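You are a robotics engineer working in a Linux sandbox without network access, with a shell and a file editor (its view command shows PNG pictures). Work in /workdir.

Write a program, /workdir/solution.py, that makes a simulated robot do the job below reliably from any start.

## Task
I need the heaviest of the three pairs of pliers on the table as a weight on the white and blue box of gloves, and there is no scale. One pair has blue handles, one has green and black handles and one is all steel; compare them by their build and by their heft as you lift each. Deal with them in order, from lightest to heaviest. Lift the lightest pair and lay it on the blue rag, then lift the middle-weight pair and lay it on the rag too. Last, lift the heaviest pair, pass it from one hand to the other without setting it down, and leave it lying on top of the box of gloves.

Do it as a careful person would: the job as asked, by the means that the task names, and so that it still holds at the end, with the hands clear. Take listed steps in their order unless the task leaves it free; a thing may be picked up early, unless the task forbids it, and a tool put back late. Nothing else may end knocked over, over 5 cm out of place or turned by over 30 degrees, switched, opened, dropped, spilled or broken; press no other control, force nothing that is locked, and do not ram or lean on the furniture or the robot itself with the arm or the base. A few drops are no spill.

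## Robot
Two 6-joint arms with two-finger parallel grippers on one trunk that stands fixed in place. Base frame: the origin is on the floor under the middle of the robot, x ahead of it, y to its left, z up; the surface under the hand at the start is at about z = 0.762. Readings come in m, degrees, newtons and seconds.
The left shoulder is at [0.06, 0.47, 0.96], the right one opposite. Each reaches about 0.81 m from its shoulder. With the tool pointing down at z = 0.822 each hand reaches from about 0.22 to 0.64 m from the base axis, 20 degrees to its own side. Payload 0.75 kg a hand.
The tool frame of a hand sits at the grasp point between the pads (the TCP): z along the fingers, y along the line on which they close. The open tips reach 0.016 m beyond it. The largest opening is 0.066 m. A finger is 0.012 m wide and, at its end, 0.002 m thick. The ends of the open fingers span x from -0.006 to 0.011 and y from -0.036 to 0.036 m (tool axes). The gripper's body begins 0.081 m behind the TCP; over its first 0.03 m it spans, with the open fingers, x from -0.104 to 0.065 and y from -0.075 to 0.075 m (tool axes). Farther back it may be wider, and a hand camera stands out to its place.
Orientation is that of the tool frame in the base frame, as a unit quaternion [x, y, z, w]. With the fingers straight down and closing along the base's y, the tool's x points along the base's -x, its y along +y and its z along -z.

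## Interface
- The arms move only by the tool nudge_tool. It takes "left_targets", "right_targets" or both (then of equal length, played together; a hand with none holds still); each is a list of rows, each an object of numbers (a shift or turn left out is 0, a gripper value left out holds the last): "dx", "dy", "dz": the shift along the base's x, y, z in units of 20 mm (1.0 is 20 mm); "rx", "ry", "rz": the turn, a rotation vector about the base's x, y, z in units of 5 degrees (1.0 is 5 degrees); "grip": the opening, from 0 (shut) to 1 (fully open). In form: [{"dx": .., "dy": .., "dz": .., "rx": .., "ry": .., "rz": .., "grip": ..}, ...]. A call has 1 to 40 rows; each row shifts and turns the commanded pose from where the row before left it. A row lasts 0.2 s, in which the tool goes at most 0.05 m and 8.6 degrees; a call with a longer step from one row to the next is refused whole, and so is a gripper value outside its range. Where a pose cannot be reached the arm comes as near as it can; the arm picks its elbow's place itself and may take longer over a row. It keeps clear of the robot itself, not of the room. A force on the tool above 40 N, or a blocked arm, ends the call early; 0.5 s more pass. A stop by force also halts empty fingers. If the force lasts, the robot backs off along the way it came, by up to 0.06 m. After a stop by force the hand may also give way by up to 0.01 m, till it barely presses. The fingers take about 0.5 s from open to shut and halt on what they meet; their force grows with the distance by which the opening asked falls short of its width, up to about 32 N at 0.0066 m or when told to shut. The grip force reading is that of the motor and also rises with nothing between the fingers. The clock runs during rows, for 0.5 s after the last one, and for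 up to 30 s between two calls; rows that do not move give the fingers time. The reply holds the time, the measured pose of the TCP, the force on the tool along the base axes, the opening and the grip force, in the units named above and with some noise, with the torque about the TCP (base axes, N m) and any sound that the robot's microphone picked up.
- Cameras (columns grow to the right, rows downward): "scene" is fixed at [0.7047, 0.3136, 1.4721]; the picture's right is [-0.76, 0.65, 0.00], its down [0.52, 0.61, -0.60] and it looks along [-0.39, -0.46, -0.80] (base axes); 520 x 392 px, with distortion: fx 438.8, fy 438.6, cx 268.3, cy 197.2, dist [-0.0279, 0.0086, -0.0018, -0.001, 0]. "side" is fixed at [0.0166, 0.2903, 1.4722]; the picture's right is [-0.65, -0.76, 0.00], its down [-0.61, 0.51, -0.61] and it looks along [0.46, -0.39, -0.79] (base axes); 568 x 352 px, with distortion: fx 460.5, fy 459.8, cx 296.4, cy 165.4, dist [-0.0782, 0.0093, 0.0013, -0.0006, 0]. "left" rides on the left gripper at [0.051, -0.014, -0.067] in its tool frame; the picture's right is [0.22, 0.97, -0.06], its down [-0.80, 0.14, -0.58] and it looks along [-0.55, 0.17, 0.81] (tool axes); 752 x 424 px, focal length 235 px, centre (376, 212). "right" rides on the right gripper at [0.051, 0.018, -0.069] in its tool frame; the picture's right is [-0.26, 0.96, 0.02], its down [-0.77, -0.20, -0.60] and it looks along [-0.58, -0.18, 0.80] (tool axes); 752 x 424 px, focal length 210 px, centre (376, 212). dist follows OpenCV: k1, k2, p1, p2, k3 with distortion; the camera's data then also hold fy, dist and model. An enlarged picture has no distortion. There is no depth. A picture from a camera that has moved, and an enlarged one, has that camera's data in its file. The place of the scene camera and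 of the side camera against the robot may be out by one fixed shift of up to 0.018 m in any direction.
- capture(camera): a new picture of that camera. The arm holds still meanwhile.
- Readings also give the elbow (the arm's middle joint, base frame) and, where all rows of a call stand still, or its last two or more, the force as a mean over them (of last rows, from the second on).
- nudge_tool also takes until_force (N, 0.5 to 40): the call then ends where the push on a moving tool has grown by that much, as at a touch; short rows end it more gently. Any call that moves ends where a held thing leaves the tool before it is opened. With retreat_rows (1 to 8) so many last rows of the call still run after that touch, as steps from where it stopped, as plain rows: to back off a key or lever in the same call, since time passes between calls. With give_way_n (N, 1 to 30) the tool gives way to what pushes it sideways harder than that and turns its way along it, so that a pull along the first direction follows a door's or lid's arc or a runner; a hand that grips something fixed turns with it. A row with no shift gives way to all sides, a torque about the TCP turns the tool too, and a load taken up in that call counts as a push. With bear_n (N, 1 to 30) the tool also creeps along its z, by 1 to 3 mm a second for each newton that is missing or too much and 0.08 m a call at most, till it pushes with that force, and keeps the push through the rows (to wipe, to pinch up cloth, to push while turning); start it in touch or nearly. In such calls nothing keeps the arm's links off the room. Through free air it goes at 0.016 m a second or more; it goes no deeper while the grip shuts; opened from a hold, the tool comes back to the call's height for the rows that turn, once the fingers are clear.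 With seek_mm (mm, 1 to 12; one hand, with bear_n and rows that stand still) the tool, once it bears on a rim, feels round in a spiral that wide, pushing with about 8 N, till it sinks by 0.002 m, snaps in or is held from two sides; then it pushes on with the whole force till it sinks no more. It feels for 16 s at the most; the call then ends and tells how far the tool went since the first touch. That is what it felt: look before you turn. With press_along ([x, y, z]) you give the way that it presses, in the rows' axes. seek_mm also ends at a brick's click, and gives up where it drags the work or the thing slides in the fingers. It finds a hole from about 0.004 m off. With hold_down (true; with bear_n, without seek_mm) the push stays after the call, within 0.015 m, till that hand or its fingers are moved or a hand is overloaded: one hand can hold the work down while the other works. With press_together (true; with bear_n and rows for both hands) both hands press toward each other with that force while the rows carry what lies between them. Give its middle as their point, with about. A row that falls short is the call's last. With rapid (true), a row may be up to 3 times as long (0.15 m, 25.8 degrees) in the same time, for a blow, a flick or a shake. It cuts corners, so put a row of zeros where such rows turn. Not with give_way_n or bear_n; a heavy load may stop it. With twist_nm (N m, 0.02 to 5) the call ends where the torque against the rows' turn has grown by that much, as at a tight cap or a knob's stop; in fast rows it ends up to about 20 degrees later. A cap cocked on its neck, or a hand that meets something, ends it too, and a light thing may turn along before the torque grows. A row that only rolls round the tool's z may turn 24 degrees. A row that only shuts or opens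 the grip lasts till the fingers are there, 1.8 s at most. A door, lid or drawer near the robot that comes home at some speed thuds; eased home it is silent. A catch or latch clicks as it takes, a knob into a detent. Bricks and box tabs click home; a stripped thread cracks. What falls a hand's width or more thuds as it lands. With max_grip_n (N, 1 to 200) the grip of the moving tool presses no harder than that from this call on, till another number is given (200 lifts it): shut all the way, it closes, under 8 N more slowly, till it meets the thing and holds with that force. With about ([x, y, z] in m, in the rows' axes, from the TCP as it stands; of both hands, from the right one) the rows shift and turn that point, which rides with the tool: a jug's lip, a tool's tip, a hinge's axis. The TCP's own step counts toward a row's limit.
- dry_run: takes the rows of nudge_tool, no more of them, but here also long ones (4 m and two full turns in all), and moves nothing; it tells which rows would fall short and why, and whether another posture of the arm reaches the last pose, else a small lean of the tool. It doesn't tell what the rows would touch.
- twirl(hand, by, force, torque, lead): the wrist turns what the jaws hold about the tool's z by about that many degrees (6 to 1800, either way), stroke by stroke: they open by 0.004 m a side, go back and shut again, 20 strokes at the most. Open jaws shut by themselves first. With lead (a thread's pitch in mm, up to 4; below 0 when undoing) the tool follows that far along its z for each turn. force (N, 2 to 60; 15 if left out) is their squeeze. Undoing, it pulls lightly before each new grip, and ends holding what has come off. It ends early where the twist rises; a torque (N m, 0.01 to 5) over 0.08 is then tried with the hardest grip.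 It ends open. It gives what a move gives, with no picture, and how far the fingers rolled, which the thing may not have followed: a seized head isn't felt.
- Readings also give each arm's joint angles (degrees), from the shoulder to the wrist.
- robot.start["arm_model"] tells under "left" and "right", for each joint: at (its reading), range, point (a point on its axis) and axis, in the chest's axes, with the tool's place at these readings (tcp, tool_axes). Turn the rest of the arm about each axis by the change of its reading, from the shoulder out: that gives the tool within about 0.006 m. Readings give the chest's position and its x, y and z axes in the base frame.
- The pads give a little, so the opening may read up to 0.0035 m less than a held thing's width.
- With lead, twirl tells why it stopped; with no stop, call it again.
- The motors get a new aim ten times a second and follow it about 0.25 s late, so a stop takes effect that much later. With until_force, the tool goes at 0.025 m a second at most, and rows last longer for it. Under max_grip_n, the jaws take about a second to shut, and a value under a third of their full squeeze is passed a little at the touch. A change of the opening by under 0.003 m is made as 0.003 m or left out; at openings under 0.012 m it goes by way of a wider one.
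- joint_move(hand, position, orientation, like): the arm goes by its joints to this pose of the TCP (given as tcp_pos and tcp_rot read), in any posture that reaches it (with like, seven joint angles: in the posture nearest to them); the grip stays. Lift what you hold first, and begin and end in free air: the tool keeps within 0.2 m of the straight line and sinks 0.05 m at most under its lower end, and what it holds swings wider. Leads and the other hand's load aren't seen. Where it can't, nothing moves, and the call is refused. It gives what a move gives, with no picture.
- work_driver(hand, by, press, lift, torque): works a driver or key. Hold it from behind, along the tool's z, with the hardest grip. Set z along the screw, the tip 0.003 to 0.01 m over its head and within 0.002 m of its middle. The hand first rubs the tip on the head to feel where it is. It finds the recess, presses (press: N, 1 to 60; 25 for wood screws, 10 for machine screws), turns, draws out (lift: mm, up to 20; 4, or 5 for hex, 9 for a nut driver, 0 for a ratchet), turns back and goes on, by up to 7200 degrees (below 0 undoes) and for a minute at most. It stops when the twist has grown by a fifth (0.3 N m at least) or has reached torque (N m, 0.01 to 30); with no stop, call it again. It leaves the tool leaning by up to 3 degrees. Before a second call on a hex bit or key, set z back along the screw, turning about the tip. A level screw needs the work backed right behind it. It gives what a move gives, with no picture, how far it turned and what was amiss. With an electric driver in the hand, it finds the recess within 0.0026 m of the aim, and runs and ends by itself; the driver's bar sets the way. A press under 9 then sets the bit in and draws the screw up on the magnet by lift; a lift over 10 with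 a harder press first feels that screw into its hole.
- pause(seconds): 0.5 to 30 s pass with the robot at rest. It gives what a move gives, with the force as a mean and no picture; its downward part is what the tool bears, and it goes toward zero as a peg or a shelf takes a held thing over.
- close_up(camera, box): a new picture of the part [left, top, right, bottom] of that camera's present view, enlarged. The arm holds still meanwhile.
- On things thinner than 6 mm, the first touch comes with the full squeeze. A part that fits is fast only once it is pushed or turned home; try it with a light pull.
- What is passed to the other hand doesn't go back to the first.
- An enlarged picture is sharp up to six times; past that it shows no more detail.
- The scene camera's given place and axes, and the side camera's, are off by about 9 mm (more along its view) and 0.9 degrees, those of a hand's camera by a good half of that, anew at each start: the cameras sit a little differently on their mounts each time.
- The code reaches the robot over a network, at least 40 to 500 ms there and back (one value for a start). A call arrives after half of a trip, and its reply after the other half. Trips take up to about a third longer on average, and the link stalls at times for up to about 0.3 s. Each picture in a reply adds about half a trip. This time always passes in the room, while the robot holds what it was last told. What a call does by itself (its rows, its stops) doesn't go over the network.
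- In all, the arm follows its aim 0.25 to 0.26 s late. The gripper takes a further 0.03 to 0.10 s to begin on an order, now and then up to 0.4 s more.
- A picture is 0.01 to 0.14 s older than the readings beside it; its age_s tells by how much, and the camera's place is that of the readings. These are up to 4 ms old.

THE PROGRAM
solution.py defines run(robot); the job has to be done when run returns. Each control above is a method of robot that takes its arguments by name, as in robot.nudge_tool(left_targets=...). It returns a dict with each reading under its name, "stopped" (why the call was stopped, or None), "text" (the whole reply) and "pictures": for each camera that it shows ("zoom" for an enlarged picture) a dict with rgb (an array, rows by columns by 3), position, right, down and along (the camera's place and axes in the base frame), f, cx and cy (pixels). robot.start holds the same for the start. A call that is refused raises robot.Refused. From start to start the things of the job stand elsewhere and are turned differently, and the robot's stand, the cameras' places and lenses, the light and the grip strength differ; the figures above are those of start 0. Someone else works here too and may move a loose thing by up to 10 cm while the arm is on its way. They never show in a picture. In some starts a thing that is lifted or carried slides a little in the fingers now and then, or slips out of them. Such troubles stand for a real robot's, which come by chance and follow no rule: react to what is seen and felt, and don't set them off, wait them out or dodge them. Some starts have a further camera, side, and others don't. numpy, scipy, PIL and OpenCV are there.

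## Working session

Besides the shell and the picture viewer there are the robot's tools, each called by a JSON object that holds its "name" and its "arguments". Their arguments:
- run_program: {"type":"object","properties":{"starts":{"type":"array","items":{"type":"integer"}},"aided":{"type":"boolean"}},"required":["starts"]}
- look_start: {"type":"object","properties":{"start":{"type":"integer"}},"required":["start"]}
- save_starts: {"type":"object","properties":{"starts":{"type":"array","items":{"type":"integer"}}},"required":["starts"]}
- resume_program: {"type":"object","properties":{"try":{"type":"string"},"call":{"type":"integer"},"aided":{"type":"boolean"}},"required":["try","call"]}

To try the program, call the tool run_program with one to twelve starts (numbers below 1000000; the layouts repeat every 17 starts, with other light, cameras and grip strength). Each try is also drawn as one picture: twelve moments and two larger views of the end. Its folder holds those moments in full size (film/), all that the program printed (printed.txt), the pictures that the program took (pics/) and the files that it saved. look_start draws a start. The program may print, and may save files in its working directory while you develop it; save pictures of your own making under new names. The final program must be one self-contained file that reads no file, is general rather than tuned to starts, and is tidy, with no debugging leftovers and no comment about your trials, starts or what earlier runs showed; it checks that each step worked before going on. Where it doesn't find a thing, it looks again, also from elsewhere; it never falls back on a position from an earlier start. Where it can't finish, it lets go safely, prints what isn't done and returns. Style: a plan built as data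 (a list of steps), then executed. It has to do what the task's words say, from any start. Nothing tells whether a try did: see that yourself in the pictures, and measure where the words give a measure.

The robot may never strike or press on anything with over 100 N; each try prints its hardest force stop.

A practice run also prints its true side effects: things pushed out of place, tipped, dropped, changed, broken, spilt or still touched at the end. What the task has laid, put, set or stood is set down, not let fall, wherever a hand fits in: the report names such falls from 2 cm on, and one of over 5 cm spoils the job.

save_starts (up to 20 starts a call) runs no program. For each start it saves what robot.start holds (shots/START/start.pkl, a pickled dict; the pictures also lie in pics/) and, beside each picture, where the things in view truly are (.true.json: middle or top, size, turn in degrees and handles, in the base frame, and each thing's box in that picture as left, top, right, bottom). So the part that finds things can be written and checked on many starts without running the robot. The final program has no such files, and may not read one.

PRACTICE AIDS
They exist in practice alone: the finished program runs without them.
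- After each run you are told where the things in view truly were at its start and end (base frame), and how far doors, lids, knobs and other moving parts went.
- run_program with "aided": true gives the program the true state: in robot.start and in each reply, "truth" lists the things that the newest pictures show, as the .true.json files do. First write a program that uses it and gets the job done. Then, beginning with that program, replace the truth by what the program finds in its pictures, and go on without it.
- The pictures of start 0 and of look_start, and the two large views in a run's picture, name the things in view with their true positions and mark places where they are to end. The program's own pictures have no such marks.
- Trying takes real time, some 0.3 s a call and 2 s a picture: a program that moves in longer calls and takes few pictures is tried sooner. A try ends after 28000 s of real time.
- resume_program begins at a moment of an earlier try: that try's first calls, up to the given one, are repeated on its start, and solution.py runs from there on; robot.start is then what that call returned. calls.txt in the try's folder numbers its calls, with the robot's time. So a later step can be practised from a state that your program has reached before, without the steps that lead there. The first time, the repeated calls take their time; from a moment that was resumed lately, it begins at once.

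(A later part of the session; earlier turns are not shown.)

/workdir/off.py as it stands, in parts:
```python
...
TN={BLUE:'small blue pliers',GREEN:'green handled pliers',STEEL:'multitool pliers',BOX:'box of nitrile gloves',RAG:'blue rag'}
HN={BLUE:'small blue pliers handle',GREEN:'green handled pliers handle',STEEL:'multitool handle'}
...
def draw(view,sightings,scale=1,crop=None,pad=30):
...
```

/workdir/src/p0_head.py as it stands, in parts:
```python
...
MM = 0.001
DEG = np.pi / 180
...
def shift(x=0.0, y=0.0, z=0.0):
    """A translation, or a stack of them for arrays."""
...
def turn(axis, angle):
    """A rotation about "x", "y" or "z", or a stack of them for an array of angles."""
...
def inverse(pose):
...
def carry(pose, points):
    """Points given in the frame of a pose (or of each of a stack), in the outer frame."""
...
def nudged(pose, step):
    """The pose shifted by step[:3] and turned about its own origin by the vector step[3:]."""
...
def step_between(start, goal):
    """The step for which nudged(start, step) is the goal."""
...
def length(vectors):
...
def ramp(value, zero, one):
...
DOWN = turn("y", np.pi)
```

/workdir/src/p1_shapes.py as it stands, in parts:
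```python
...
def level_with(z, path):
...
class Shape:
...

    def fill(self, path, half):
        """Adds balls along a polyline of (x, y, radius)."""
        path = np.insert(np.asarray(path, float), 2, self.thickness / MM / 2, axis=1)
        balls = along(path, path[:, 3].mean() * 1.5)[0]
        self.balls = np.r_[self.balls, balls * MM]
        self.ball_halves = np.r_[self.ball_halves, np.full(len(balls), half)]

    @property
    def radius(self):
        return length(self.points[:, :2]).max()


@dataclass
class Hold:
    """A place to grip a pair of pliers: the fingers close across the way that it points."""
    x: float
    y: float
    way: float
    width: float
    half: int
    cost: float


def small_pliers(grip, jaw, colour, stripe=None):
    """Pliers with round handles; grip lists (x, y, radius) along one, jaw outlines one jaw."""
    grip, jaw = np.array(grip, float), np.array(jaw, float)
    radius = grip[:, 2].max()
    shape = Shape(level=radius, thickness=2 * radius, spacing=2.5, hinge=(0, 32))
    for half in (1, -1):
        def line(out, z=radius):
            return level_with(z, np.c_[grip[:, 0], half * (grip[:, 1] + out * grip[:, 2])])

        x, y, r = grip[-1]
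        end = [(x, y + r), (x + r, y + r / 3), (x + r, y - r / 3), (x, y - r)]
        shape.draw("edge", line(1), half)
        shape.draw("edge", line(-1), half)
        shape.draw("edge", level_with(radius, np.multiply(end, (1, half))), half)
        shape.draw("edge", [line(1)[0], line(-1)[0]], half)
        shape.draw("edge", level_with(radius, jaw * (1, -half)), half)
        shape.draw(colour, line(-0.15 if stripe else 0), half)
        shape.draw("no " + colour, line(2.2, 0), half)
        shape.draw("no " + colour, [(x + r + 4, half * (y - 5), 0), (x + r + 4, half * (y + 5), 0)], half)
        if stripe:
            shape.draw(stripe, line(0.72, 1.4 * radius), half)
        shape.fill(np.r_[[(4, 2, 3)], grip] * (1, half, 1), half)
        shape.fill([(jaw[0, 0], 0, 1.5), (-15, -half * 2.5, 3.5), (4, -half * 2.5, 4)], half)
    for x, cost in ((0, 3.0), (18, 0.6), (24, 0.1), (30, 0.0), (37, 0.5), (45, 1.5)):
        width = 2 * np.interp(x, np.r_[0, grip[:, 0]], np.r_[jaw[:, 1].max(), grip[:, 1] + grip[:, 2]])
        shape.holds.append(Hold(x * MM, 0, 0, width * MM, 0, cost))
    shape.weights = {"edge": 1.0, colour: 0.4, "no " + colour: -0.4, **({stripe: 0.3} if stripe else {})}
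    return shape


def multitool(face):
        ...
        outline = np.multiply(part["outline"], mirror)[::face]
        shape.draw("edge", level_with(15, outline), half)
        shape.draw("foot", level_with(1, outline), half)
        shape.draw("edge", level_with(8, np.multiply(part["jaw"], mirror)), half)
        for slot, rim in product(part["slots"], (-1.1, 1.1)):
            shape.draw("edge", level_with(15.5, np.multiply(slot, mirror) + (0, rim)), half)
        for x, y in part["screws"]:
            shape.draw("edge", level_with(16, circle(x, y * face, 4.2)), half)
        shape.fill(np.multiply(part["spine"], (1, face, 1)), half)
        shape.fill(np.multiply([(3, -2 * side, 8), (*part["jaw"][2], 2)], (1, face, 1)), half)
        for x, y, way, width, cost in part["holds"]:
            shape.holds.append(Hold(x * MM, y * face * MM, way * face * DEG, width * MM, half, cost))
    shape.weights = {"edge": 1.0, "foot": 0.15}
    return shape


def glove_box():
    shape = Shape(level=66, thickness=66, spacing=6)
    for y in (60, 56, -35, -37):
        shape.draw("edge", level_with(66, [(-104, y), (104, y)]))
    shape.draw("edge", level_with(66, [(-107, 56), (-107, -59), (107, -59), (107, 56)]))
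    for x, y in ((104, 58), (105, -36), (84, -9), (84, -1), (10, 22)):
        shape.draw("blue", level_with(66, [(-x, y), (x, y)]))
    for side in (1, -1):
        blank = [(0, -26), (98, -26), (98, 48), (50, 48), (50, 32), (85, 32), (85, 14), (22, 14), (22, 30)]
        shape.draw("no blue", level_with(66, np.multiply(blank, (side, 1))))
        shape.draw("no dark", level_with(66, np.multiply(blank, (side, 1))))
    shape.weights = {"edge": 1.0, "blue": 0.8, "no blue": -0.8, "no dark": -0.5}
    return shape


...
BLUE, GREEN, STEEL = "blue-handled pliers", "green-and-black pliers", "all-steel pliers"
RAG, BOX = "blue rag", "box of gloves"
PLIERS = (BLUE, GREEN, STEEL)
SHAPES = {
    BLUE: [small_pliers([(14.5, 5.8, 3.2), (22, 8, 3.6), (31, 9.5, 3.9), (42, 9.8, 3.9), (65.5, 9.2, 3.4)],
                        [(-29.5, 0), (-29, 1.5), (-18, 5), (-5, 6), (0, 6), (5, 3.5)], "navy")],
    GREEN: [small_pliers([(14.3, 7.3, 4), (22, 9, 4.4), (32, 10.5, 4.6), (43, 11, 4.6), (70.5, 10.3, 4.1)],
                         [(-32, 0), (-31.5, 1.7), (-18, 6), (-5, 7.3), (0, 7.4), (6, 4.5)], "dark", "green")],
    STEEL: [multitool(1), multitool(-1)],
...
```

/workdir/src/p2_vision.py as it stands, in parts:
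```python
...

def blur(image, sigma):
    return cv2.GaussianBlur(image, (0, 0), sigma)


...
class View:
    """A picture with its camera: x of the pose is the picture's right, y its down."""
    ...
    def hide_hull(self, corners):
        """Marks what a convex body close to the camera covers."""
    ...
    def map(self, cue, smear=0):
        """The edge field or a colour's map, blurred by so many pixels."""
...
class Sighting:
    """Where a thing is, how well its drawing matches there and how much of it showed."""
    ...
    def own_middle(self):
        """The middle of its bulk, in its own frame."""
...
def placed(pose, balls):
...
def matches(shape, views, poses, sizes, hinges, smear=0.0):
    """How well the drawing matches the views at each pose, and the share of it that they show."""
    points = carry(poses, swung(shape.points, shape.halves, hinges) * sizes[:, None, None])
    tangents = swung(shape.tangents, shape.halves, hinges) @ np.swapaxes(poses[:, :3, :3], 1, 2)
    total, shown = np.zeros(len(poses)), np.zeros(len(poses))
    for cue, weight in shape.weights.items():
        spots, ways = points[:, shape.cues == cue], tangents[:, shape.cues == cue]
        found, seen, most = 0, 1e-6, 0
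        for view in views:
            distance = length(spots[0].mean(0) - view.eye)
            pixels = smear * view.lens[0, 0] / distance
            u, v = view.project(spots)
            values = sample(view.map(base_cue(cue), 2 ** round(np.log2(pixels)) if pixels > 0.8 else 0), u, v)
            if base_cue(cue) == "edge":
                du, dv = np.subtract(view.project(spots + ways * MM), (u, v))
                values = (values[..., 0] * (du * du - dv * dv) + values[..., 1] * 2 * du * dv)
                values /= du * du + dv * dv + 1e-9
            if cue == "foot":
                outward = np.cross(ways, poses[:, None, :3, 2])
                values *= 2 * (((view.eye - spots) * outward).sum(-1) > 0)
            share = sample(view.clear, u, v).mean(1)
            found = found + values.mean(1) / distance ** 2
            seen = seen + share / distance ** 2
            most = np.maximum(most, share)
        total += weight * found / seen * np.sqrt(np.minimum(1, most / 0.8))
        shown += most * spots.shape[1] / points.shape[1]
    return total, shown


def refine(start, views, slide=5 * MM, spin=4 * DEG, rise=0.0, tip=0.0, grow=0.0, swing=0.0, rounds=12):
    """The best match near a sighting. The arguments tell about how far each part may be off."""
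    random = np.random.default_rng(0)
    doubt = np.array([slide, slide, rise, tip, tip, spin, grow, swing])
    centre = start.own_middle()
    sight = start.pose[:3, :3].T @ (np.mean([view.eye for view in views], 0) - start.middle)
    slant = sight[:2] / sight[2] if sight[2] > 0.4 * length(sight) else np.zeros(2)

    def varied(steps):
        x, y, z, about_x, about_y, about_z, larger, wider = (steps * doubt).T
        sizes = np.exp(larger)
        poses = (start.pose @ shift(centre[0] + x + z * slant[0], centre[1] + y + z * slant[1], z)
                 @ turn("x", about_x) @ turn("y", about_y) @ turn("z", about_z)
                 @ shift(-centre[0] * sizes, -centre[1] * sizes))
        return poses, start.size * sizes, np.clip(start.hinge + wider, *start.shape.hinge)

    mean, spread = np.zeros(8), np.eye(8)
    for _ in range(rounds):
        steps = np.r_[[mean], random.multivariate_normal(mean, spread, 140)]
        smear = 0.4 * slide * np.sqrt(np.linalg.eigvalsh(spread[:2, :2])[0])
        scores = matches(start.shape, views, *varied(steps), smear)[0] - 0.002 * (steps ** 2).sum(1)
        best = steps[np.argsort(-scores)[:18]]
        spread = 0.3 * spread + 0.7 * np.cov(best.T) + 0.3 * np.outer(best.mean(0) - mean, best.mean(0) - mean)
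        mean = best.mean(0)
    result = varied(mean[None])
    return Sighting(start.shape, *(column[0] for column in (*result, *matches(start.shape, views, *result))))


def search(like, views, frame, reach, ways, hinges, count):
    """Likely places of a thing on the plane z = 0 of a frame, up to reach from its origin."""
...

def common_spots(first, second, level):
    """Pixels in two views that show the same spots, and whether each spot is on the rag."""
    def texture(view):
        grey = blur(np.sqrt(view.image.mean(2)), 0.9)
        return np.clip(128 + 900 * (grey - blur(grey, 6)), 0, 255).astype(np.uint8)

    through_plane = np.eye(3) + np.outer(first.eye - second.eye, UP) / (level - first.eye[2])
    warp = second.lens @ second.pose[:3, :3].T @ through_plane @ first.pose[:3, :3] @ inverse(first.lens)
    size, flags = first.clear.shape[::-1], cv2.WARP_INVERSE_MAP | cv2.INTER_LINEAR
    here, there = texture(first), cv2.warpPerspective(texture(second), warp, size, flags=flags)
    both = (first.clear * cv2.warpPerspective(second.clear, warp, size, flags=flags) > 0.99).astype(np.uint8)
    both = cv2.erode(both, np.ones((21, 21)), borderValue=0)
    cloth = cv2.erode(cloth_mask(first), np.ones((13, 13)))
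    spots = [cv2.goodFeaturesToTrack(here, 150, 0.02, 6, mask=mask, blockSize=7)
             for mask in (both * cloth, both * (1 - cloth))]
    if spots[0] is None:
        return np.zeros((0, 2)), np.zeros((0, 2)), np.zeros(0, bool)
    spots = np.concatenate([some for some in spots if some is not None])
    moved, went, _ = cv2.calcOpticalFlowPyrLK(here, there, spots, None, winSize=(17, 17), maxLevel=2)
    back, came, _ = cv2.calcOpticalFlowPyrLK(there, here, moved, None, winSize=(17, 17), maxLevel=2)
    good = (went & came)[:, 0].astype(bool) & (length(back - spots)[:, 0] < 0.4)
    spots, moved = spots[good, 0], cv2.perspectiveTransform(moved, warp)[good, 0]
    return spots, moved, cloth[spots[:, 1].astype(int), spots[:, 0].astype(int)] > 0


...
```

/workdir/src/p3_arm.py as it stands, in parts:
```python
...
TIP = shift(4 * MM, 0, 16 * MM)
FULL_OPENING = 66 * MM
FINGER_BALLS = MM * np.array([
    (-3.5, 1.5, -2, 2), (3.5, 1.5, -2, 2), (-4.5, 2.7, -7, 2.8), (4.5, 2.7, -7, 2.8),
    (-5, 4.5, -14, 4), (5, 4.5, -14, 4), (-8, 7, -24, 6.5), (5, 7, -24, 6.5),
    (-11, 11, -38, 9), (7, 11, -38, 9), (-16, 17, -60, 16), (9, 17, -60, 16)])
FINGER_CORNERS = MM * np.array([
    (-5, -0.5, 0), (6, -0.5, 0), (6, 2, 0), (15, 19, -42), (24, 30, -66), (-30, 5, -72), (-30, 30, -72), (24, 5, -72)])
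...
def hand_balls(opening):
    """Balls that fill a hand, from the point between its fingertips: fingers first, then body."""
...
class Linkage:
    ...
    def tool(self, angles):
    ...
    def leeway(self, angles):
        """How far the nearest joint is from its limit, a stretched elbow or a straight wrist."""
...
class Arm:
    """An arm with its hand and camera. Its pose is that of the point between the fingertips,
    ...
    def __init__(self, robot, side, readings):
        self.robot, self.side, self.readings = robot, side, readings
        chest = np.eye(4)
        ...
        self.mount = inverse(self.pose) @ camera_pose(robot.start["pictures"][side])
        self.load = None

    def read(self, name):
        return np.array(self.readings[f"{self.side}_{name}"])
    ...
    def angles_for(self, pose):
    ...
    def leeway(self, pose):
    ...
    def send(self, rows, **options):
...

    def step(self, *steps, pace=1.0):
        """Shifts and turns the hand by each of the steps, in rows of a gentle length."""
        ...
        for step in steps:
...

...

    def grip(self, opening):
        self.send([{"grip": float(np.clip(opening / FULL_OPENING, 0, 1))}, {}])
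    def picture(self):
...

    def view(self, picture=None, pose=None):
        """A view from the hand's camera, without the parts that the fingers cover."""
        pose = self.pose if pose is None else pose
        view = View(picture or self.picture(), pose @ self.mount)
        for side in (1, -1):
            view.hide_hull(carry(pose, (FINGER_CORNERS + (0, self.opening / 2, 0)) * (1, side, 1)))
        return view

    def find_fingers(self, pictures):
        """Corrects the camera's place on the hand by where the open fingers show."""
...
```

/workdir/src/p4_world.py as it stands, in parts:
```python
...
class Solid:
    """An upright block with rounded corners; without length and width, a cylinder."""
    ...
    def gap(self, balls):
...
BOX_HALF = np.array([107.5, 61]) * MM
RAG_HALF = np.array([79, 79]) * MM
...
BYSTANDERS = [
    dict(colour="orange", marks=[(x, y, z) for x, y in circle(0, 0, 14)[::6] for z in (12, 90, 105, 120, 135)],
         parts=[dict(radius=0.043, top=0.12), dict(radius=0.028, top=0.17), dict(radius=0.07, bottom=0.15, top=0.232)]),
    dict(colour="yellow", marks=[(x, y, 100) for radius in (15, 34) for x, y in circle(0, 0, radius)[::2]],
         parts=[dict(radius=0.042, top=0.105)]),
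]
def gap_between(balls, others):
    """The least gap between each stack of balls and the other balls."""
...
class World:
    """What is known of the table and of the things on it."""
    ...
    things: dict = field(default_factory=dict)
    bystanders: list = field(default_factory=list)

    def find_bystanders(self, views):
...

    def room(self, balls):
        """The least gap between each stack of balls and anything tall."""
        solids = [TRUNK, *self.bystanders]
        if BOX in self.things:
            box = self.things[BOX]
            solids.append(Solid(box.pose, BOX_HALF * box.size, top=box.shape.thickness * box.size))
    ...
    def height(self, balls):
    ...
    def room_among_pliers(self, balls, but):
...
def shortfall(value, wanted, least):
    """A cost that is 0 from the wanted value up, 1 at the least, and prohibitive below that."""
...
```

```bash
cd /workdir && python3 - <<'E'
import re
def sub(f,a,b,n=1):
    s=open(f).read(); assert a in s,(f,a); open(f,'w').write(s.replace(a,b,n))
f='src/p1_shapes.py'
sub(f,'''            shape.draw(stripe, line(0.72, 1.4 * radius), half)
''','''            shape.draw(stripe, line(0.72, 1.4 * radius), half)
            shape.draw("no navy", line(0), half)
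''')
sub(f,'''    shape.weights = {"edge": 1.0, colour: 0.4, "no " + colour: -0.4, **({stripe: 0.3} if stripe else {})}
''','''    if stripe:
        shape.weights = {"edge": 0.55, colour: 0.15, "no " + colour: -0.1, stripe: 0.4, "no navy": -0.35}
    else:
        shape.weights = {"edge": 0.5, colour: 0.52, "no " + colour: -0.45}
''')
sub(f,'shape.weights = {"edge": 1.0, "foot": 0.15}','shape.weights = {"edge": 1.2, "foot": 0.2, "no blue": -0.5, "no orange": -1.0}')
sub(f,'''        shape.fill(np.multiply(part["spine"], (1, face, 1)), half)
''','''        for colour in ("blue", "orange"):
            shape.draw("no " + colour, level_with(16, np.multiply(part["spine"], (1, face, 1))[:, :2]), half)
        shape.fill(np.multiply(part["spine"], (1, face, 1)), half)
''')
sub(f,'{"edge": 1.0, "blue": 0.8, "no blue": -0.8, "no dark": -0.5}','{"edge": 0.85, "blue": 0.7, "no blue": -1.0, "no dark": -1.0}')

f='src/p2_vision.py'
sub(f,'total += weight * found / seen * np.sqrt(np.minimum(1, most / 0.8))','total += weight * found / seen * np.sqrt(np.minimum(1, most / 0.2))')
sub(f,'''        scores = matches(start.shape, views, *varied(steps), smear)[0] - 0.002 * (steps ** 2).sum(1)
''','''        match, shown = matches(start.shape, views, *varied(steps), smear)
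        scores = match * np.sqrt(shown) - 0.002 * (steps ** 2).sum(1)
''')
sub(f,'''    @property
    def middle(self):
        return carry(self.pose, self.own_middle()[None])[0]
''','''    @property
    def middle(self):
        return carry(self.pose, self.own_middle()[None])[0]

    @property
    def thickness(self):
        return self.shape.thickness * self.size

    def moved(self, by):
        return replace(self, pose=by @ self.pose)

    def from_behind(self):
        """The same pliers, described by the drawing of their other face."""
        faces = next(shapes for shapes in SHAPES.values() if self.shape in shapes)
        return replace(self, shape=faces[-1 - faces.index(self.shape)],
                       pose=self.pose @ shift(z=self.thickness) @ turn("x", np.pi))
''')
sub(f,'''def common_spots(''','''def surest(sightings, least_shown):
    """The best of the sightings, if any is good enough to be believed."""
    print('   cands', [(round(float(s.match), 2), round(float(s.shown), 2)) for s in sightings])  # DEV
    good = [one for one in sightings if one.match > GOOD_MATCH and one.shown > least_shown]
    return max(good, key=lambda one: one.match * np.sqrt(one.shown), default=None)


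def find_on_plane(name, views, centre, reach):
    """A thing that lies at the height of the centre and up to reach from it, turned any way; or None."""
    ways = np.arange(0, 90 if name == RAG else 360, 8 if name in PLIERS else 6) * DEG
    limits = SHAPES[name][0].hinge
    for hinges in ([0.0], limits.sum() * np.array([0.25, 0.5, 0.75, 1]))[:1 + limits.any()]:
        guesses = [guess for shape in SHAPES[name]
                   for guess in search(Sighting(shape, shift()), views, shift(*centre), reach, ways, hinges, 3)]
        found = surest([refine(guess, views, grow=0.025, swing=3 * DEG * any(hinges)) for guess in guesses], 0.7)
        if found:
            return found
    return None


def find_near(like, view, tip=0.0):
    """A thing within a few centimetres of where it is expected, seen from close by; or None."""
    ways = np.array([-14, -7, 0, 7, 14]) * DEG
    hinges = np.unique(np.clip(like.hinge + np.array([-20, -10, 0, 10, 20]) * DEG, *like.shape.hinge))
    guesses = [guess for z in np.arange(-28, 29, 7) * MM
               for guess in search(like, [view], like.pose @ shift(z=z), 0.04, ways, hinges, 1)]
    guesses.sort(key=lambda guess: -guess.match)
    return surest([refine(guess, [view], slide=3 * MM, rise=4 * MM, tip=tip, swing=4 * DEG)
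                   for guess in guesses[:3]], 0.25)


def common_spots(''')
sub(f,'''def blur(image''','''GOOD_MATCH = 0.66


def blur(image''')

f='src/p3_arm.py'
s=open(f).read()
a=s.index('    def step(self, *steps');b=s.index('    def grip(self')
s=s[:a]+'''    def glide(self, *poses, pace=1.0):
        """Moves through poses in short rows. A joint that turns back is first taken across its dead band."""
        path = [self.pose]
        for pose in poses:
            start, step = path[-1], step_between(path[-1], pose)
            count = int(np.ceil(max(length(step[:3]) / 0.024, length(step[3:]) / (5.5 * DEG), 0.01) / pace))
            path += [nudged(start, step * share) for share in np.arange(1, count + 1) / count]
        angles = self.angles_for(np.array(path))
        aims = [self.linkage.tool(angles[0] + self.lead)]
        for before, after in zip(angles, angles[1:]):
            self.lead = np.clip(self.lead + 3 * (after - before), -DEAD_BAND / 2, DEAD_BAND / 2)
            aims.append(self.linkage.tool(after + self.lead))
        rows = [dict(zip(("dx", "dy", "dz", "rx", "ry", "rz"), (step / np.repeat([0.02, 5 * DEG], 3)).tolist()))
                for step in map(step_between, aims, aims[1:])]
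        for first in range(0, len(rows), 40):
            self.send(rows[first:first + 40])

    def settle(self, goal, within=6 * MM, tries=3, pace=1.0):
        """Goes straight to a pose, making up for what the soft joints lag behind."""
        for attempt in range(tries):
            miss = step_between(self.pose, goal)
            if length(miss[:3]) < within and length(miss[3:]) < within / 0.07:
                break
            self.glide(nudged(self.pose, miss * (0.85 if attempt else 1)), pace=pace)
        print('   settle', self.side, attempt, np.round(step_between(self.pose, goal) / np.repeat([MM, DEG], 3), 1))  # DEV

    def follow(self, path, pace=1.0):
        """Runs along a path, taking up the lag anew after each stretch."""
        for first in range(0, len(path), 16):
            self.glide(*path[first:first + 16], pace=pace)

    def feel_down(self, goal):
        """Lowers the hand in small steps until it no longer follows; tells whether that was near the goal."""
        heights = [self.pose[2, 3] - goal[2, 3]]
        while heights[-1] > -22 * MM and len(heights) < 40:
            step = 0.6 * step_between(self.pose, goal)
            step[2] = -3 * MM
            self.glide(nudged(self.pose, step))
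            heights.append(self.pose[2, 3] - goal[2, 3])
            idle_steps = np.sum(np.array(heights) < heights[-1] + 2 * MM) - 1
            if idle_steps >= (3 if heights[-1] < heights[0] - 5 * MM else 7):
                break
        print('   feel', np.round(np.array(heights) / MM, 1), np.round(step_between(self.pose, goal) / np.repeat([MM, DEG], 3), 1), self.read('wrist_force'))  # DEV
        return abs(heights[-1]) < 22 * MM

'''+s[b:]
s=s.replace('''        self.load = None

    def read''','''        self.lead = np.zeros(6)
        self.load = None

    def read''')
s=s.replace('''FULL_OPENING = 66 * MM
''','''FULL_OPENING = 66 * MM
DEAD_BAND = np.array([0.28, 1.1, 0.7, 0.25, 0.3, 0.3]) * DEG
''')
s=s.replace('''    def view(self, picture=None, pose=None):
        """A view from the hand's camera, without the parts that the fingers cover."""
        pose = self.pose if pose is None else pose
        view = View(picture or self.picture(), pose @ self.mount)
        for side in (1, -1):
            view.hide_hull(carry(pose, (FINGER_CORNERS + (0, self.opening / 2, 0)) * (1, side, 1)))
        return view
''','''    def view(self, picture=None, pose=None):
        """A view from the hand's camera, without the parts that the fingers cover."""
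        pose = self.pose if pose is None else pose
        view = View(picture or self.picture(), pose @ self.mount)
        for side in (1, -1):
            view.hide_hull(carry(pose, (FINGER_CORNERS + (0, self.opening / 2, 0)) * (1, side, 1)))
        globals().setdefault('VIEWS', {})[len(globals().get('CALLS', []))] = (view.pose, pose, self.opening)  # DEV
        return view
''')
open(f,'w').write(s)
E
cat > src/p5_choice.py <<'E'
# ---------------------------------------------------------------- how to take and where to lay

HOVER = 0.08
LEANS = np.array([0, -12, 12, -22, 22, -30, 30, -37, 37, 43]) * DEG


@dataclass
class Grip:
    """A way to hold a pair of pliers: the pose of the hand in their frame."""
    pose: np.ndarray
    width: float
    opening: float
    half: int
    cost: float


def grips(thing):
    """All ways to take the pliers from above; a lean along the handle gives the arm more reach."""
    found = []
    for hold, flip, lean, (spare, cramped) in product(thing.shape.holds, (0, np.pi), LEANS, ((24, 0), (11, 0.8))):
        pose = (turn("z", hold.half * thing.hinge / 2) @ shift(hold.x * thing.size, hold.y * thing.size)
                @ turn("z", hold.way + flip) @ shift(thing.thickness / 2 * np.tan(lean), 0, 5.5 * MM * abs(np.sin(lean)))
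                @ turn("y", -lean) @ DOWN)
        width = hold.width * thing.size
        opening = min(FULL_OPENING, width + spare * MM + (hold.half == 0) * hold.x * thing.hinge)
        found.append(Grip(pose, width, opening, hold.half, hold.cost + cramped + ((lean + 8 * DEG) / (35 * DEG)) ** 2))
    return found


def strain(arm, poses, openings, world, name):
    """The cost of coming down to each pose to take or leave the named pliers."""
    above = poses @ shift(z=-HOVER)
    cost = 2 * shortfall(np.minimum(arm.leeway(poses), arm.leeway(above)), 22 * DEG, 1 * DEG)
    fit = np.isfinite(cost)
    openings = np.broadcast_to(openings, cost.shape)[fit]
    balls = arm.balls(poses[fit], openings)
    fingers, body = np.split(balls, [2 * len(FINGER_BALLS)], 1)
    cost[fit] += (2 * shortfall(world.room(balls), 0.04, 0.008)
                  + shortfall(world.room(arm.balls(above[fit], FULL_OPENING)), 0.045, 0.012)
                  + shortfall(world.height(body), 0.03, 0.006)
                  + 4 * shortfall(world.room_among_pliers(fingers, name), 0.008, -0.005))
    return cost


def spots(thing, world, name, support):
    """Poses in which the pliers could lie on the rag, on the box or on the bare table, and their costs."""
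    ways = np.arange(0, 360, 12) * DEG
    if support == TABLE:
        frame, places = shift(z=world.table), world.bare.places()
    else:
        under = world.things[support]
        frame = under.pose @ shift(z=under.thickness)
        spread = (30, 30) if support == RAG else (54, 15)
        places = list(product(*(np.linspace(-reach, reach, 7) * MM for reach in spread)))
    x, y, way = np.array([(*place, way) for place in places for way in ways]).reshape(-1, 3).T
    poses = shift(x, y) @ turn("z", way) @ shift(*-thing.own_middle()[:2])
    balls = placed(poses, thing.balls())
    if support == TABLE:
        cost = shortfall(world.bare.margin(balls), 0.025, 0.008) + shortfall(world.room(placed(frame, balls)), 0.05, 0.02)
    else:
        half = (RAG_HALF if support == RAG else BOX_HALF) * under.size
        margin = (half - abs(balls[..., :2]) - balls[..., 3:]).min((1, 2))
        if support == RAG:
            free_middle = (length(balls[..., :2]) - balls[..., 3]).min(1)
            cost = 3 * shortfall(margin, 0.026, 0.004) + ramp(free_middle, 0.014, 0)
        else:
            cost = 1.5 * shortfall(margin, 0.012, -0.03) + (x / 0.07) ** 2 + (y / 0.02) ** 2
    poses = frame @ poses
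    cost += 3 * shortfall(world.room_among_pliers(placed(frame, balls), name), 0.025, 0.004)
    best = np.argsort(cost)[:min(np.isfinite(cost).sum(), 6000 if support == TABLE else 500)]
    return poses[best], cost[best]


def best_spot(arm, grip_pose, width, choices, world, name):
    """The cost and pose of the hand for the spot that suits an arm and a grip best."""
    poses, cost = choices
    cost = cost + strain(arm, poses @ grip_pose, width + 12 * MM, world, name)
    return (cost.min(), poses[cost.argmin()] @ grip_pose) if len(cost) else (np.inf, None)


def takes(arms, world, name):
    """The ways in which the arms can lift the pliers, as (cost, arm, grip), the cheapest first."""
    thing = world.things[name]
    options = grips(thing)
    poses = np.array([grip.pose for grip in options])
    own = np.array([grip.cost for grip in options])
    for failed in world.failed_grips:
        own += 1.5 * ramp(length(poses[:, :3, 3] - failed[:3, 3]), 0.015, 0) * (poses[:, :3, 0] @ failed[:3, 0] > 0.9)
    found = []
    for arm in arms:
        costs = own + strain(arm, thing.pose @ poses, [grip.opening for grip in options], world, name)
        found += [(cost, arm, grip) for cost, grip in zip(costs, options) if cost < np.inf]
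    return sorted(found, key=lambda option: option[0])


def choose_take(arms, world, name, support):
    """The arm and grip that lift the pliers and lay them on the support with the least strain; or None."""
    choices = spots(world.things[name], world, name, support)
    least, best = np.inf, None
    for cost, arm, grip in takes(arms, world, name):
        if cost + choices[1].min(initial=np.inf) >= least:
            break
        cost += best_spot(arm, grip.pose, grip.width, choices, world, name)[0]
        if cost < least:
            least, best = cost, (arm, grip)
    print('   take', name, least, best and (best[0].side, best[1].cost, best[1].opening))  # DEV
    return best


def meeting(giver, load, taker, grip, world):
    """The cost and the giver's pose for the best place where the taker can get the grip on its load."""
    facing = load.from_behind().pose @ grip.pose
    apart = gap_between(placed(facing, hand_balls(grip.opening)), hand_balls(grip.width))
    if apart < 0.012:
        return np.inf, None
    homes = np.array([world.homes[name] for name in PLIERS])

    def hands(x, y, z, way, pitch, roll):
        return (shift(x, y, world.table + z) @ turn("z", way) @ turn("y", pitch) @ turn("z", roll)
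                @ shift(*-load.own_middle()) @ inverse(load.pose))

    def costs(guesses):
        poses = hands(*guesses.T)
        away = np.min([length(guesses[:, :2] - home[:2]) for home in (*homes, homes.mean(0))], 0)
        cost = 4 * guesses[:, 2] + 5 * away + 3 * length(guesses[:, :2] - homes.mean(0)[:2])
        for arm, pose in ((giver, poses), (taker, poses @ facing)):
            for stand in (pose, pose @ shift(z=-HOVER)):
                balls = arm.balls(stand, FULL_OPENING)
                room = np.minimum(world.room(balls), world.height(balls) - 0.03)
                cost += (np.maximum(0, 1 - arm.leeway(stand) / (30 * DEG)) * 2) ** 2
                cost += (np.maximum(0, 1 - room / 0.07) * 2) ** 2
        return cost

    random = np.random.default_rng(0)
    towards_giver = np.pi / 2 * np.sign(giver.linkage.shoulder[1])
    middle, doubt = (*homes.mean(0)[:2], 0.22, towards_giver, np.pi / 2, 0), np.array([0.06, 0.1, 0.05, 0.4, 0.4, 3])
    guesses = random.normal(middle, doubt, (400, 6))
    for scale in (0.6, 0.4, 0.3, 0.2, 0.1):
        best = guesses[np.argsort(costs(guesses))[:10]]
        guesses = np.r_[best, random.normal(np.repeat(best, 12, 0), scale * np.minimum(doubt, 0.5))]
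    cost = costs(guesses)
    return (cost.min() + ramp(apart, 0.04, 0.012) if cost.min() < 7 else np.inf), hands(*guesses[cost.argmin()])


def second_grips(taker, thing, world, name, support):
    """The grips from behind with which the taker can lay the pliers, as (cost, grip), the cheapest first."""
    thing = thing.from_behind()
    choices = spots(thing, world, name, support)
    found = [(grip.cost + best_spot(taker, grip.pose, grip.width, choices, world, name)[0], grip)
             for grip in grips(thing) if grip.opening > grip.width + 0.02]
    return sorted((option for option in found if option[0] < np.inf), key=lambda option: option[0])


def choose_meeting(giver, load, half, taker, options, world, count=8):
    """The cost, the giver's pose and the taker's grip for the best handover of a load that is held by one half."""
    best = np.inf, None, None
    for cost, grip in [option for option in options if option[1].half == half][:count]:
        more, pose = meeting(giver, load, taker, grip, world)
        if cost + more < best[0]:
            best = cost + more, pose, grip
    return best


def choose_take_to_pass(arms, world, name, support):
    """The arm and grip that lift the pliers so that the other arm can take and lay them; or None."""
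    thing = world.things[name]
    least, best = np.inf, None
    for giver, taker in (arms, arms[::-1]):
        firsts = takes([giver], world, name)
        seconds = second_grips(taker, thing, world, name, support) if firsts else []
        for half in (1, -1):
            for cost, _, grip in [option for option in firsts if option[2].half == half][:3]:
                load = replace(thing, pose=inverse(grip.pose))
                print('   pass', giver.side, half, round(cost, 2), [round(float(c), 2) for c, g in seconds if g.half == half][:1], end=' ')  # DEV
                cost += choose_meeting(giver, load, half, taker, seconds, world, count=3)[0]
                print(round(cost, 2))  # DEV
                if cost < least:
                    least, best = cost, (giver, grip)
    return best


E
python3 - <<'E'
def sub(f,a,b,n=1):
    s=open(f).read(); assert a in s,(f,a); open(f,'w').write(s.replace(a,b,n))
sub('/workdir/src/p1_shapes.py','RAG, BOX = "blue rag", "box of gloves"','RAG, BOX, TABLE = "blue rag", "box of gloves", "table"')
sub('/workdir/src/p4_world.py','''    bystanders: list = field(default_factory=list)
''','''    homes: dict = field(default_factory=dict)
    bystanders: list = field(default_factory=list)
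    failed_grips: list = field(default_factory=list)
''')
E
cat >> off.py <<'E'
def true_world(s,face=0):
    T={t['name']:t for k in (s,s+17) for f in glob.glob(f'/workdir/shots/{k}/pics/*.true.json') for t in json.load(open(f))['things']}
    for f in glob.glob('/workdir/v/c*.pkl'):
        if int(os.path.basename(f)[1:-4])%17==s: T={**pickle.load(open(f,'rb'))[1],**T}
    st=pickle.load(open(f'/workdir/shots/{s}/start.pkl','rb'));rd=dict(st)
    arms=[Arm(types.SimpleNamespace(start=st),k,rd) for k in('left','right')]
    w=World(T[TN[BOX]]['foot_top_z'][0]);z=w.table
    b=T[TN[BOX]];w.things[BOX]=Sighting(SHAPES[BOX][0],shift(*b['centre'][:2],z)@turn('z',b['yaw']*DEG))
    r=T[TN[RAG]];d=np.subtract(r['corners'][1],r['corners'][0]);w.things[RAG]=Sighting(SHAPES[RAG][0],shift(*r['centre'][:2],z)@turn('z',np.arctan2(d[1],d[0])))
    for n in PLIERS:
        t=T[TN[n]];yaw=(t['yaw']+5*(n==STEEL))*DEG
        p=T[HN[n]]['pivot'] if HN[n] in T else carry(shift(*t['centre'])@turn('z',yaw),np.array([(-.02,-.02,0) if n==STEEL else (-.02,.004,0)]))[0]
        w.things[n]=Sighting(SHAPES[n][face if n==STEEL else 0],shift(*p[:2],z)@turn('z',yaw));w.homes[n]=w.things[n].middle
    for k,n in enumerate(('cleaner spray','jar lid')):
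        if n in T: w.bystanders+=[Solid(shift(*T[n]['centre'][:2],z),**p) for p in BYSTANDERS[k]['parts']]
    return w,arms,T
E
cat > t7.py <<'E'
exec(open('off.py').read())
_p=print
def lean(g): return round(np.degrees(np.arcsin(-g.pose[2,0])))
for s in range(17):
    w,arms,T=true_world(s);t=time.time();o=[]
    print=lambda *a,**k:o.append(' '.join(map(str,a)))
    r=[]
    for n in (BLUE,GREEN):
        a,g=choose_take(arms,w,n,RAG);c,h=best_spot(a,g.pose,g.width,spots(w.things[n],w,n,RAG),w,n)
        r.append(f'{a.side[0]} x{g.pose[0,3]*1000:.0f} L{lean(g)} o{(g.opening-g.width)*1000:.0f} tot{float(o[-1].split("pliers")[1].split()[0]):.1f} lay{c:.1f} |')
        w.things[n].pose=h@inverse(g.pose)
    t1=time.time();o.clear();b=choose_take_to_pass(arms,w,STEEL,BOX)
    pairs=sorted(zip(o[::2],o[1::2]),key=lambda x:float(x[1]))
    _p(s,*r,b and lean(b[1]),pairs[:1],len(w.bystanders),'%.1f %.1f'%(t1-t,time.time()-t1))
E
python3 t7.py
```

```text
0 l x29 L-12 o24 tot0.1 lay0.0 | l x34 L-30 o24 tot2.9 lay0.1 | None [('   pass left 1 0.41 []', 'inf')] 3 0.8 4.4
1 l x31 L-12 o24 tot0.3 lay0.0 | l x29 L-12 o24 tot0.5 lay0.0 | None [('   pass left 1 1.79 []', 'inf')] 0 0.7 4.4
2 l x31 L-12 o24 tot0.0 lay0.0 | l x28 L-22 o11 tot2.6 lay0.2 | None [('   pass left 1 0.96 []', 'inf')] 4 0.8 4.0
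3 l x28 L-22 o24 tot0.5 lay0.0 | l x29 L-12 o24 tot0.1 lay0.0 | None [('   pass left 1 0.9 []', 'inf')] 4 0.7 4.4
4 l x29 L-12 o24 tot0.0 lay0.0 | l x29 L-12 o24 tot1.2 lay0.0 | None [('   pass left 1 1.93 []', 'inf')] 3 0.7 5.2
5 l x30 L0 o24 tot0.5 lay0.0 | l x31 L-12 o24 tot0.1 lay0.0 | None [('   pass left 1 0.06 []', 'inf')] 4 0.7 5.0
6 l x30 L0 o24 tot0.1 lay0.0 | l x3 L-37 o24 tot5.9 lay0.0 | None [('   pass left -1 0.29 []', 'inf')] 1 0.7 3.1
7 l x31 L-12 o24 tot0.0 lay0.0 | l x29 L-12 o24 tot0.1 lay0.0 | None [] 4 0.8 0.0
8 l x31 L-12 o24 tot0.0 lay0.0 | l x29 L-12 o24 tot0.1 lay0.0 | None [('   pass left 1 1.56 []', 'inf')] 4 0.7 5.6
9 l x29 L-12 o24 tot0.0 lay0.0 | l x31 L-12 o24 tot0.1 lay0.0 | None [('   pass left 1 0.43 []', 'inf')] 4 0.7 3.8
10 r x31 L-12 o24 tot0.0 lay0.0 | r x32 L-22 o24 tot0.3 lay0.0 | None [('   pass right 1 0.38 []', 'inf')] 4 0.7 0.3
11 l x29 L-12 o24 tot0.2 lay0.0 | l x29 L-12 o24 tot0.2 lay0.0 | None [('   pass left 1 0.59 []', 'inf')] 4 0.6 5.0
12 l x2 L22 o11 tot8.3 lay0.0 | l x32 L-22 o24 tot1.5 lay0.0 | None [('   pass left 1 3.35 []', 'inf')] 4 0.8 5.0
13 l x29 L-12 o24 tot0.0 lay0.0 | l x31 L-12 o24 tot0.1 lay0.1 | None [('   pass left 1 1.37 []', 'inf')] 4 0.7 1.0
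14 l x32 L-22 o24 tot0.2 lay0.0 | l x30 L0 o24 tot0.3 lay0.0 | None [('   pass left 1 0.95 []', 'inf')] 3 0.6 5.6
15 l x31 L-12 o24 tot0.1 lay0.0 | l x32 L-22 o24 tot0.2 lay0.0 | None [('   pass left -1 0.77 []', 'inf')] 4 0.6 5.6
16 l x31 L-12 o24 tot0.0 lay0.0 | l x31 L-12 o24 tot0.8 lay0.0 | None [('   pass left 1 0.04 []', 'inf')] 4 0.6 4.0
```

```bash
cd /workdir && cat > ed.py <<'E'
def sub(f,a,b,n=1):
    f='/workdir/src/'+{0:'p0_head',1:'p1_shapes',2:'p2_vision',3:'p3_arm',4:'p4_world',5:'p5_choice',6:'p6_job'}[f]+'.py'
    s=open(f).read(); assert a in s,(f,a); open(f,'w').write(s.replace(a,b,n))
def between(f,a,b,new):
    f='/workdir/src/'+{0:'p0_head',1:'p1_shapes',2:'p2_vision',3:'p3_arm',4:'p4_world',5:'p5_choice',6:'p6_job'}[f]+'.py'
    s=open(f).read(); i=s.index(a); j=s.index(b,i) if b else len(s); open(f,'w').write(s[:i]+new+s[j:])
E
python3 - <<'E'
from ed import *
sub(4,'''    def room(self, balls):''','''    def room(self, balls, mind_box=True):''')
sub(4,'''        if BOX in self.things:
            box''','''        if mind_box and BOX in self.things:
            box''')
sub(5,'''    cost[fit] += (2 * shortfall(world.room(balls), 0.04, 0.008)
                  + shortfall(world.room(arm.balls(above[fit], FULL_OPENING)), 0.045, 0.012)
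                  + shortfall(world.height(body), 0.03, 0.006)
''','''    floor = poses[:, 2, 3].min(initial=np.inf) - world.table
    cost[fit] += (2 * shortfall(world.room(balls, mind_box=floor < 0.04), 0.04, 0.008)
                  + shortfall(world.room(arm.balls(above[fit], FULL_OPENING)), 0.045, 0.012)
                  + shortfall(world.height(body) - floor, 0.03, 0.006)
''')
E
python3 t7.py; cat > t8.py <<'E'
exec(open('off.py').read())
for s,n in ((7,STEEL),(6,GREEN)):
    w,arms,T=true_world(s);th=w.things[n];a=arms[0]
    print([ (k,T[k]['centre'],T[k].get('yaw')) for k in ('cleaner spray','jar lid',TN[n],TN[BOX]) if k in T],th.pose[:2,3])
    for g in grips(th)[::2]:
        p=th.pose@g.pose;l=min(a.leeway(p),a.leeway(p@shift(z=-HOVER)))
        if l>0 and 0.03<length(g.pose[:2,3])<(.046 if n==STEEL else .034): print(g.half,g.pose[:2,3]*1000,round(np.degrees(np.arcsin(-g.pose[2,0]))),round(l/DEG),np.array([b.gap(a.balls(p,g.opening)) for b in w.bystanders])*1000,np.array([w.room(a.balls(p,g.opening)),w.room(a.balls(p@shift(z=-HOVER),.066))])*1000)
E
python3 t8.py; python3 mont.py v/m.png 2 800 shots/7/pics/*scene.png shots/7/pics/*left.png shots/6/pics/*scene.png shots/12/pics/*left.png
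```

```text
0 l x29 L-12 o24 tot0.1 lay0.0 | l x34 L-30 o24 tot2.9 lay0.1 | -30 [('   pass left 1 0.41 [0.26]', '2.01')] 3 0.7 4.1
1 l x31 L-12 o24 tot0.3 lay0.0 | l x29 L-12 o24 tot0.5 lay0.0 | -30 [('   pass left -1 1.08 [0.26]', '2.3')] 0 0.6 4.1
2 l x31 L-12 o24 tot0.0 lay0.0 | l x28 L-22 o11 tot2.6 lay0.2 | -22 [('   pass left -1 0.45 [0.26]', '2.12')] 4 0.7 4.6
3 l x28 L-22 o24 tot0.5 lay0.0 | l x29 L-12 o24 tot0.1 lay0.0 | -37 [('   pass left 1 0.97 [0.26]', '2.51')] 4 0.7 4.5
4 l x29 L-12 o24 tot0.0 lay0.0 | l x29 L-12 o24 tot1.2 lay0.0 | -30 [('   pass left -1 0.65 [0.26]', '2.37')] 3 0.7 5.6
5 l x30 L0 o24 tot0.5 lay0.0 | l x31 L-12 o24 tot0.1 lay0.0 | -12 [('   pass left 1 0.13 [0.26]', '1.65')] 4 0.7 5.5
6 l x30 L0 o24 tot0.1 lay0.0 | l x3 L-37 o24 tot5.9 lay0.0 | -22 [('   pass left -1 0.29 [0.26]', '1.77')] 1 0.6 2.9
7 l x31 L-12 o24 tot0.0 lay0.0 | l x29 L-12 o24 tot0.1 lay0.0 | None [] 4 0.6 0.0
8 l x31 L-12 o24 tot0.0 lay0.0 | l x29 L-12 o24 tot0.1 lay0.0 | -37 [('   pass left 1 1.56 [0.26]', '3.01')] 4 0.6 5.3
9 l x29 L-12 o24 tot0.0 lay0.0 | l x31 L-12 o24 tot0.1 lay0.0 | -30 [('   pass left 1 0.43 [0.3]', '2.18')] 4 0.6 3.9
10 r x31 L-12 o24 tot0.0 lay0.0 | r x32 L-22 o24 tot0.3 lay0.0 | None [('   pass right 1 0.38 []', 'inf')] 4 0.6 0.3
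11 l x29 L-12 o24 tot0.2 lay0.0 | l x29 L-12 o24 tot0.2 lay0.0 | -30 [('   pass left 1 0.59 [0.26]', '2.26')] 4 0.5 4.9
12 l x2 L22 o11 tot8.3 lay0.0 | l x32 L-22 o24 tot1.5 lay0.0 | -37 [('   pass left 1 3.35 [0.26]', '4.7')] 4 0.6 5.2
13 l x29 L-12 o24 tot0.0 lay0.0 | l x31 L-12 o24 tot0.1 lay0.1 | -22 [('   pass left -1 0.35 [0.73]', '3.26')] 4 0.7 2.0
14 l x32 L-22 o24 tot0.2 lay0.0 | l x30 L0 o24 tot0.3 lay0.0 | -30 [('   pass left 1 0.95 [0.26]', '2.59')] 3 0.7 6.7
15 l x31 L-12 o24 tot0.1 lay0.0 | l x32 L-22 o24 tot0.2 lay0.0 | -22 [('   pass left -1 0.8 [0.26]', '1.96')] 4 0.6 6.0
16 l x31 L-12 o24 tot0.0 lay0.0 | l x31 L-12 o24 tot0.8 lay0.0 | 0 [('   pass left 1 0.1 [0.3]', '1.84')] 4 0.6 4.7
[('cleaner spray', [0.62, 0.254, 0.873], -96.0), ('jar lid', [0.769, 0.11, 0.856], -34.0), ('multitool pliers', [0.601, 0.126, 0.769], 86.0), ('box of nitrile gloves', [0.415, -0.148, 0.794], -174.0)] [0.62 0.1 ]
1 [25.76 25.84] -12 7 [-9.65  5.35 -7.95 85.74] [ -9.65 -47.3 ]
1 [24.64 24.8 ] -22 15 [-19.91  -4.91 -10.61  99.18] [-19.91 -53.02]
1 [23.62 23.85] -30 19 [-25.4  -10.4   -6.18 110.43] [-25.4  -41.83]
1 [22.59 22.89] -37 13 [-28.02 -13.02   0.86 114.35] [-28.02 -29.45]
1 [25.76 25.84] 12 4 [-3.82 11.18 -5.87 71.65] [ -5.87 -42.64]
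1 [24.64 24.8 ] 22 14 [-15.45  -0.45 -10.88  91.67] [-15.45 -55.33]
1 [23.62 23.85] 30 18 [-22.39  -7.39  -7.99 107.77] [-22.39 -45.83]
1 [22.59 22.89] 37 14 [-26.36 -11.36  -1.8  114.02] [-26.36 -34.26]
1 [21.54 21.91] 43 7 [-28.2  -13.2    3.27 113.5 ] [-28.2  -22.51]
1 [31.56 31.38] -22 17 [-24.89  -9.89 -12.17 106.67] [-24.89 -53.02]
1 [30.51 30.47] -30 20 [-29.41 -14.41  -6.36 117.89] [-29.41 -41.83]
1 [29.45 29.54] -37 13 [-30.97 -15.97   1.68 121.81] [-30.97 -29.45]
1 [31.56 31.38] 22 16 [-20.86  -5.86 -12.88  98.03] [-20.86 -56.01]
1 [30.51 30.47] 30 20 [-27.03 -12.03  -8.56 114.3 ] [-27.03 -45.83]
1 [29.45 29.54] 37 14 [-30.07 -15.07  -1.29 121.25] [-30.07 -34.26]
1 [28.37 28.61] 43 8 [-31.02 -16.02  -1.16 120.97] [-31.02 -22.51]
[('jar lid', [0.75, 0.061, 0.858], -139.0), ('green handled pliers', [0.442, -0.014, 0.768], 5.0), ('box of nitrile gloves', [0.517, -0.139, 0.796], 168.0)] [ 0.42 -0.01]
0 [30.98  0.  ] 12 2 [180.77] [-10.77  18.47]
0 [31.86  0.  ] 22 9 [210.03] [-13.3   13.93]
0 [32.66  0.  ] 30 11 [233.04] [-10.79  13.77]
0 [33.47  0.  ] 37 12 [252.52] [-10.64  15.82]
0 [30.98 -0.  ] -12 5 [217.06] [-12.77  18.47]
0 [31.86 -0.  ] -22 10 [235.04] [-10.51  13.93]
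0 [32.66 -0.  ] -30 12 [249.55] [-10.55  13.77]
0 [33.47 -0.  ] -37 12 [255.33] [-12.28  15.82]
```

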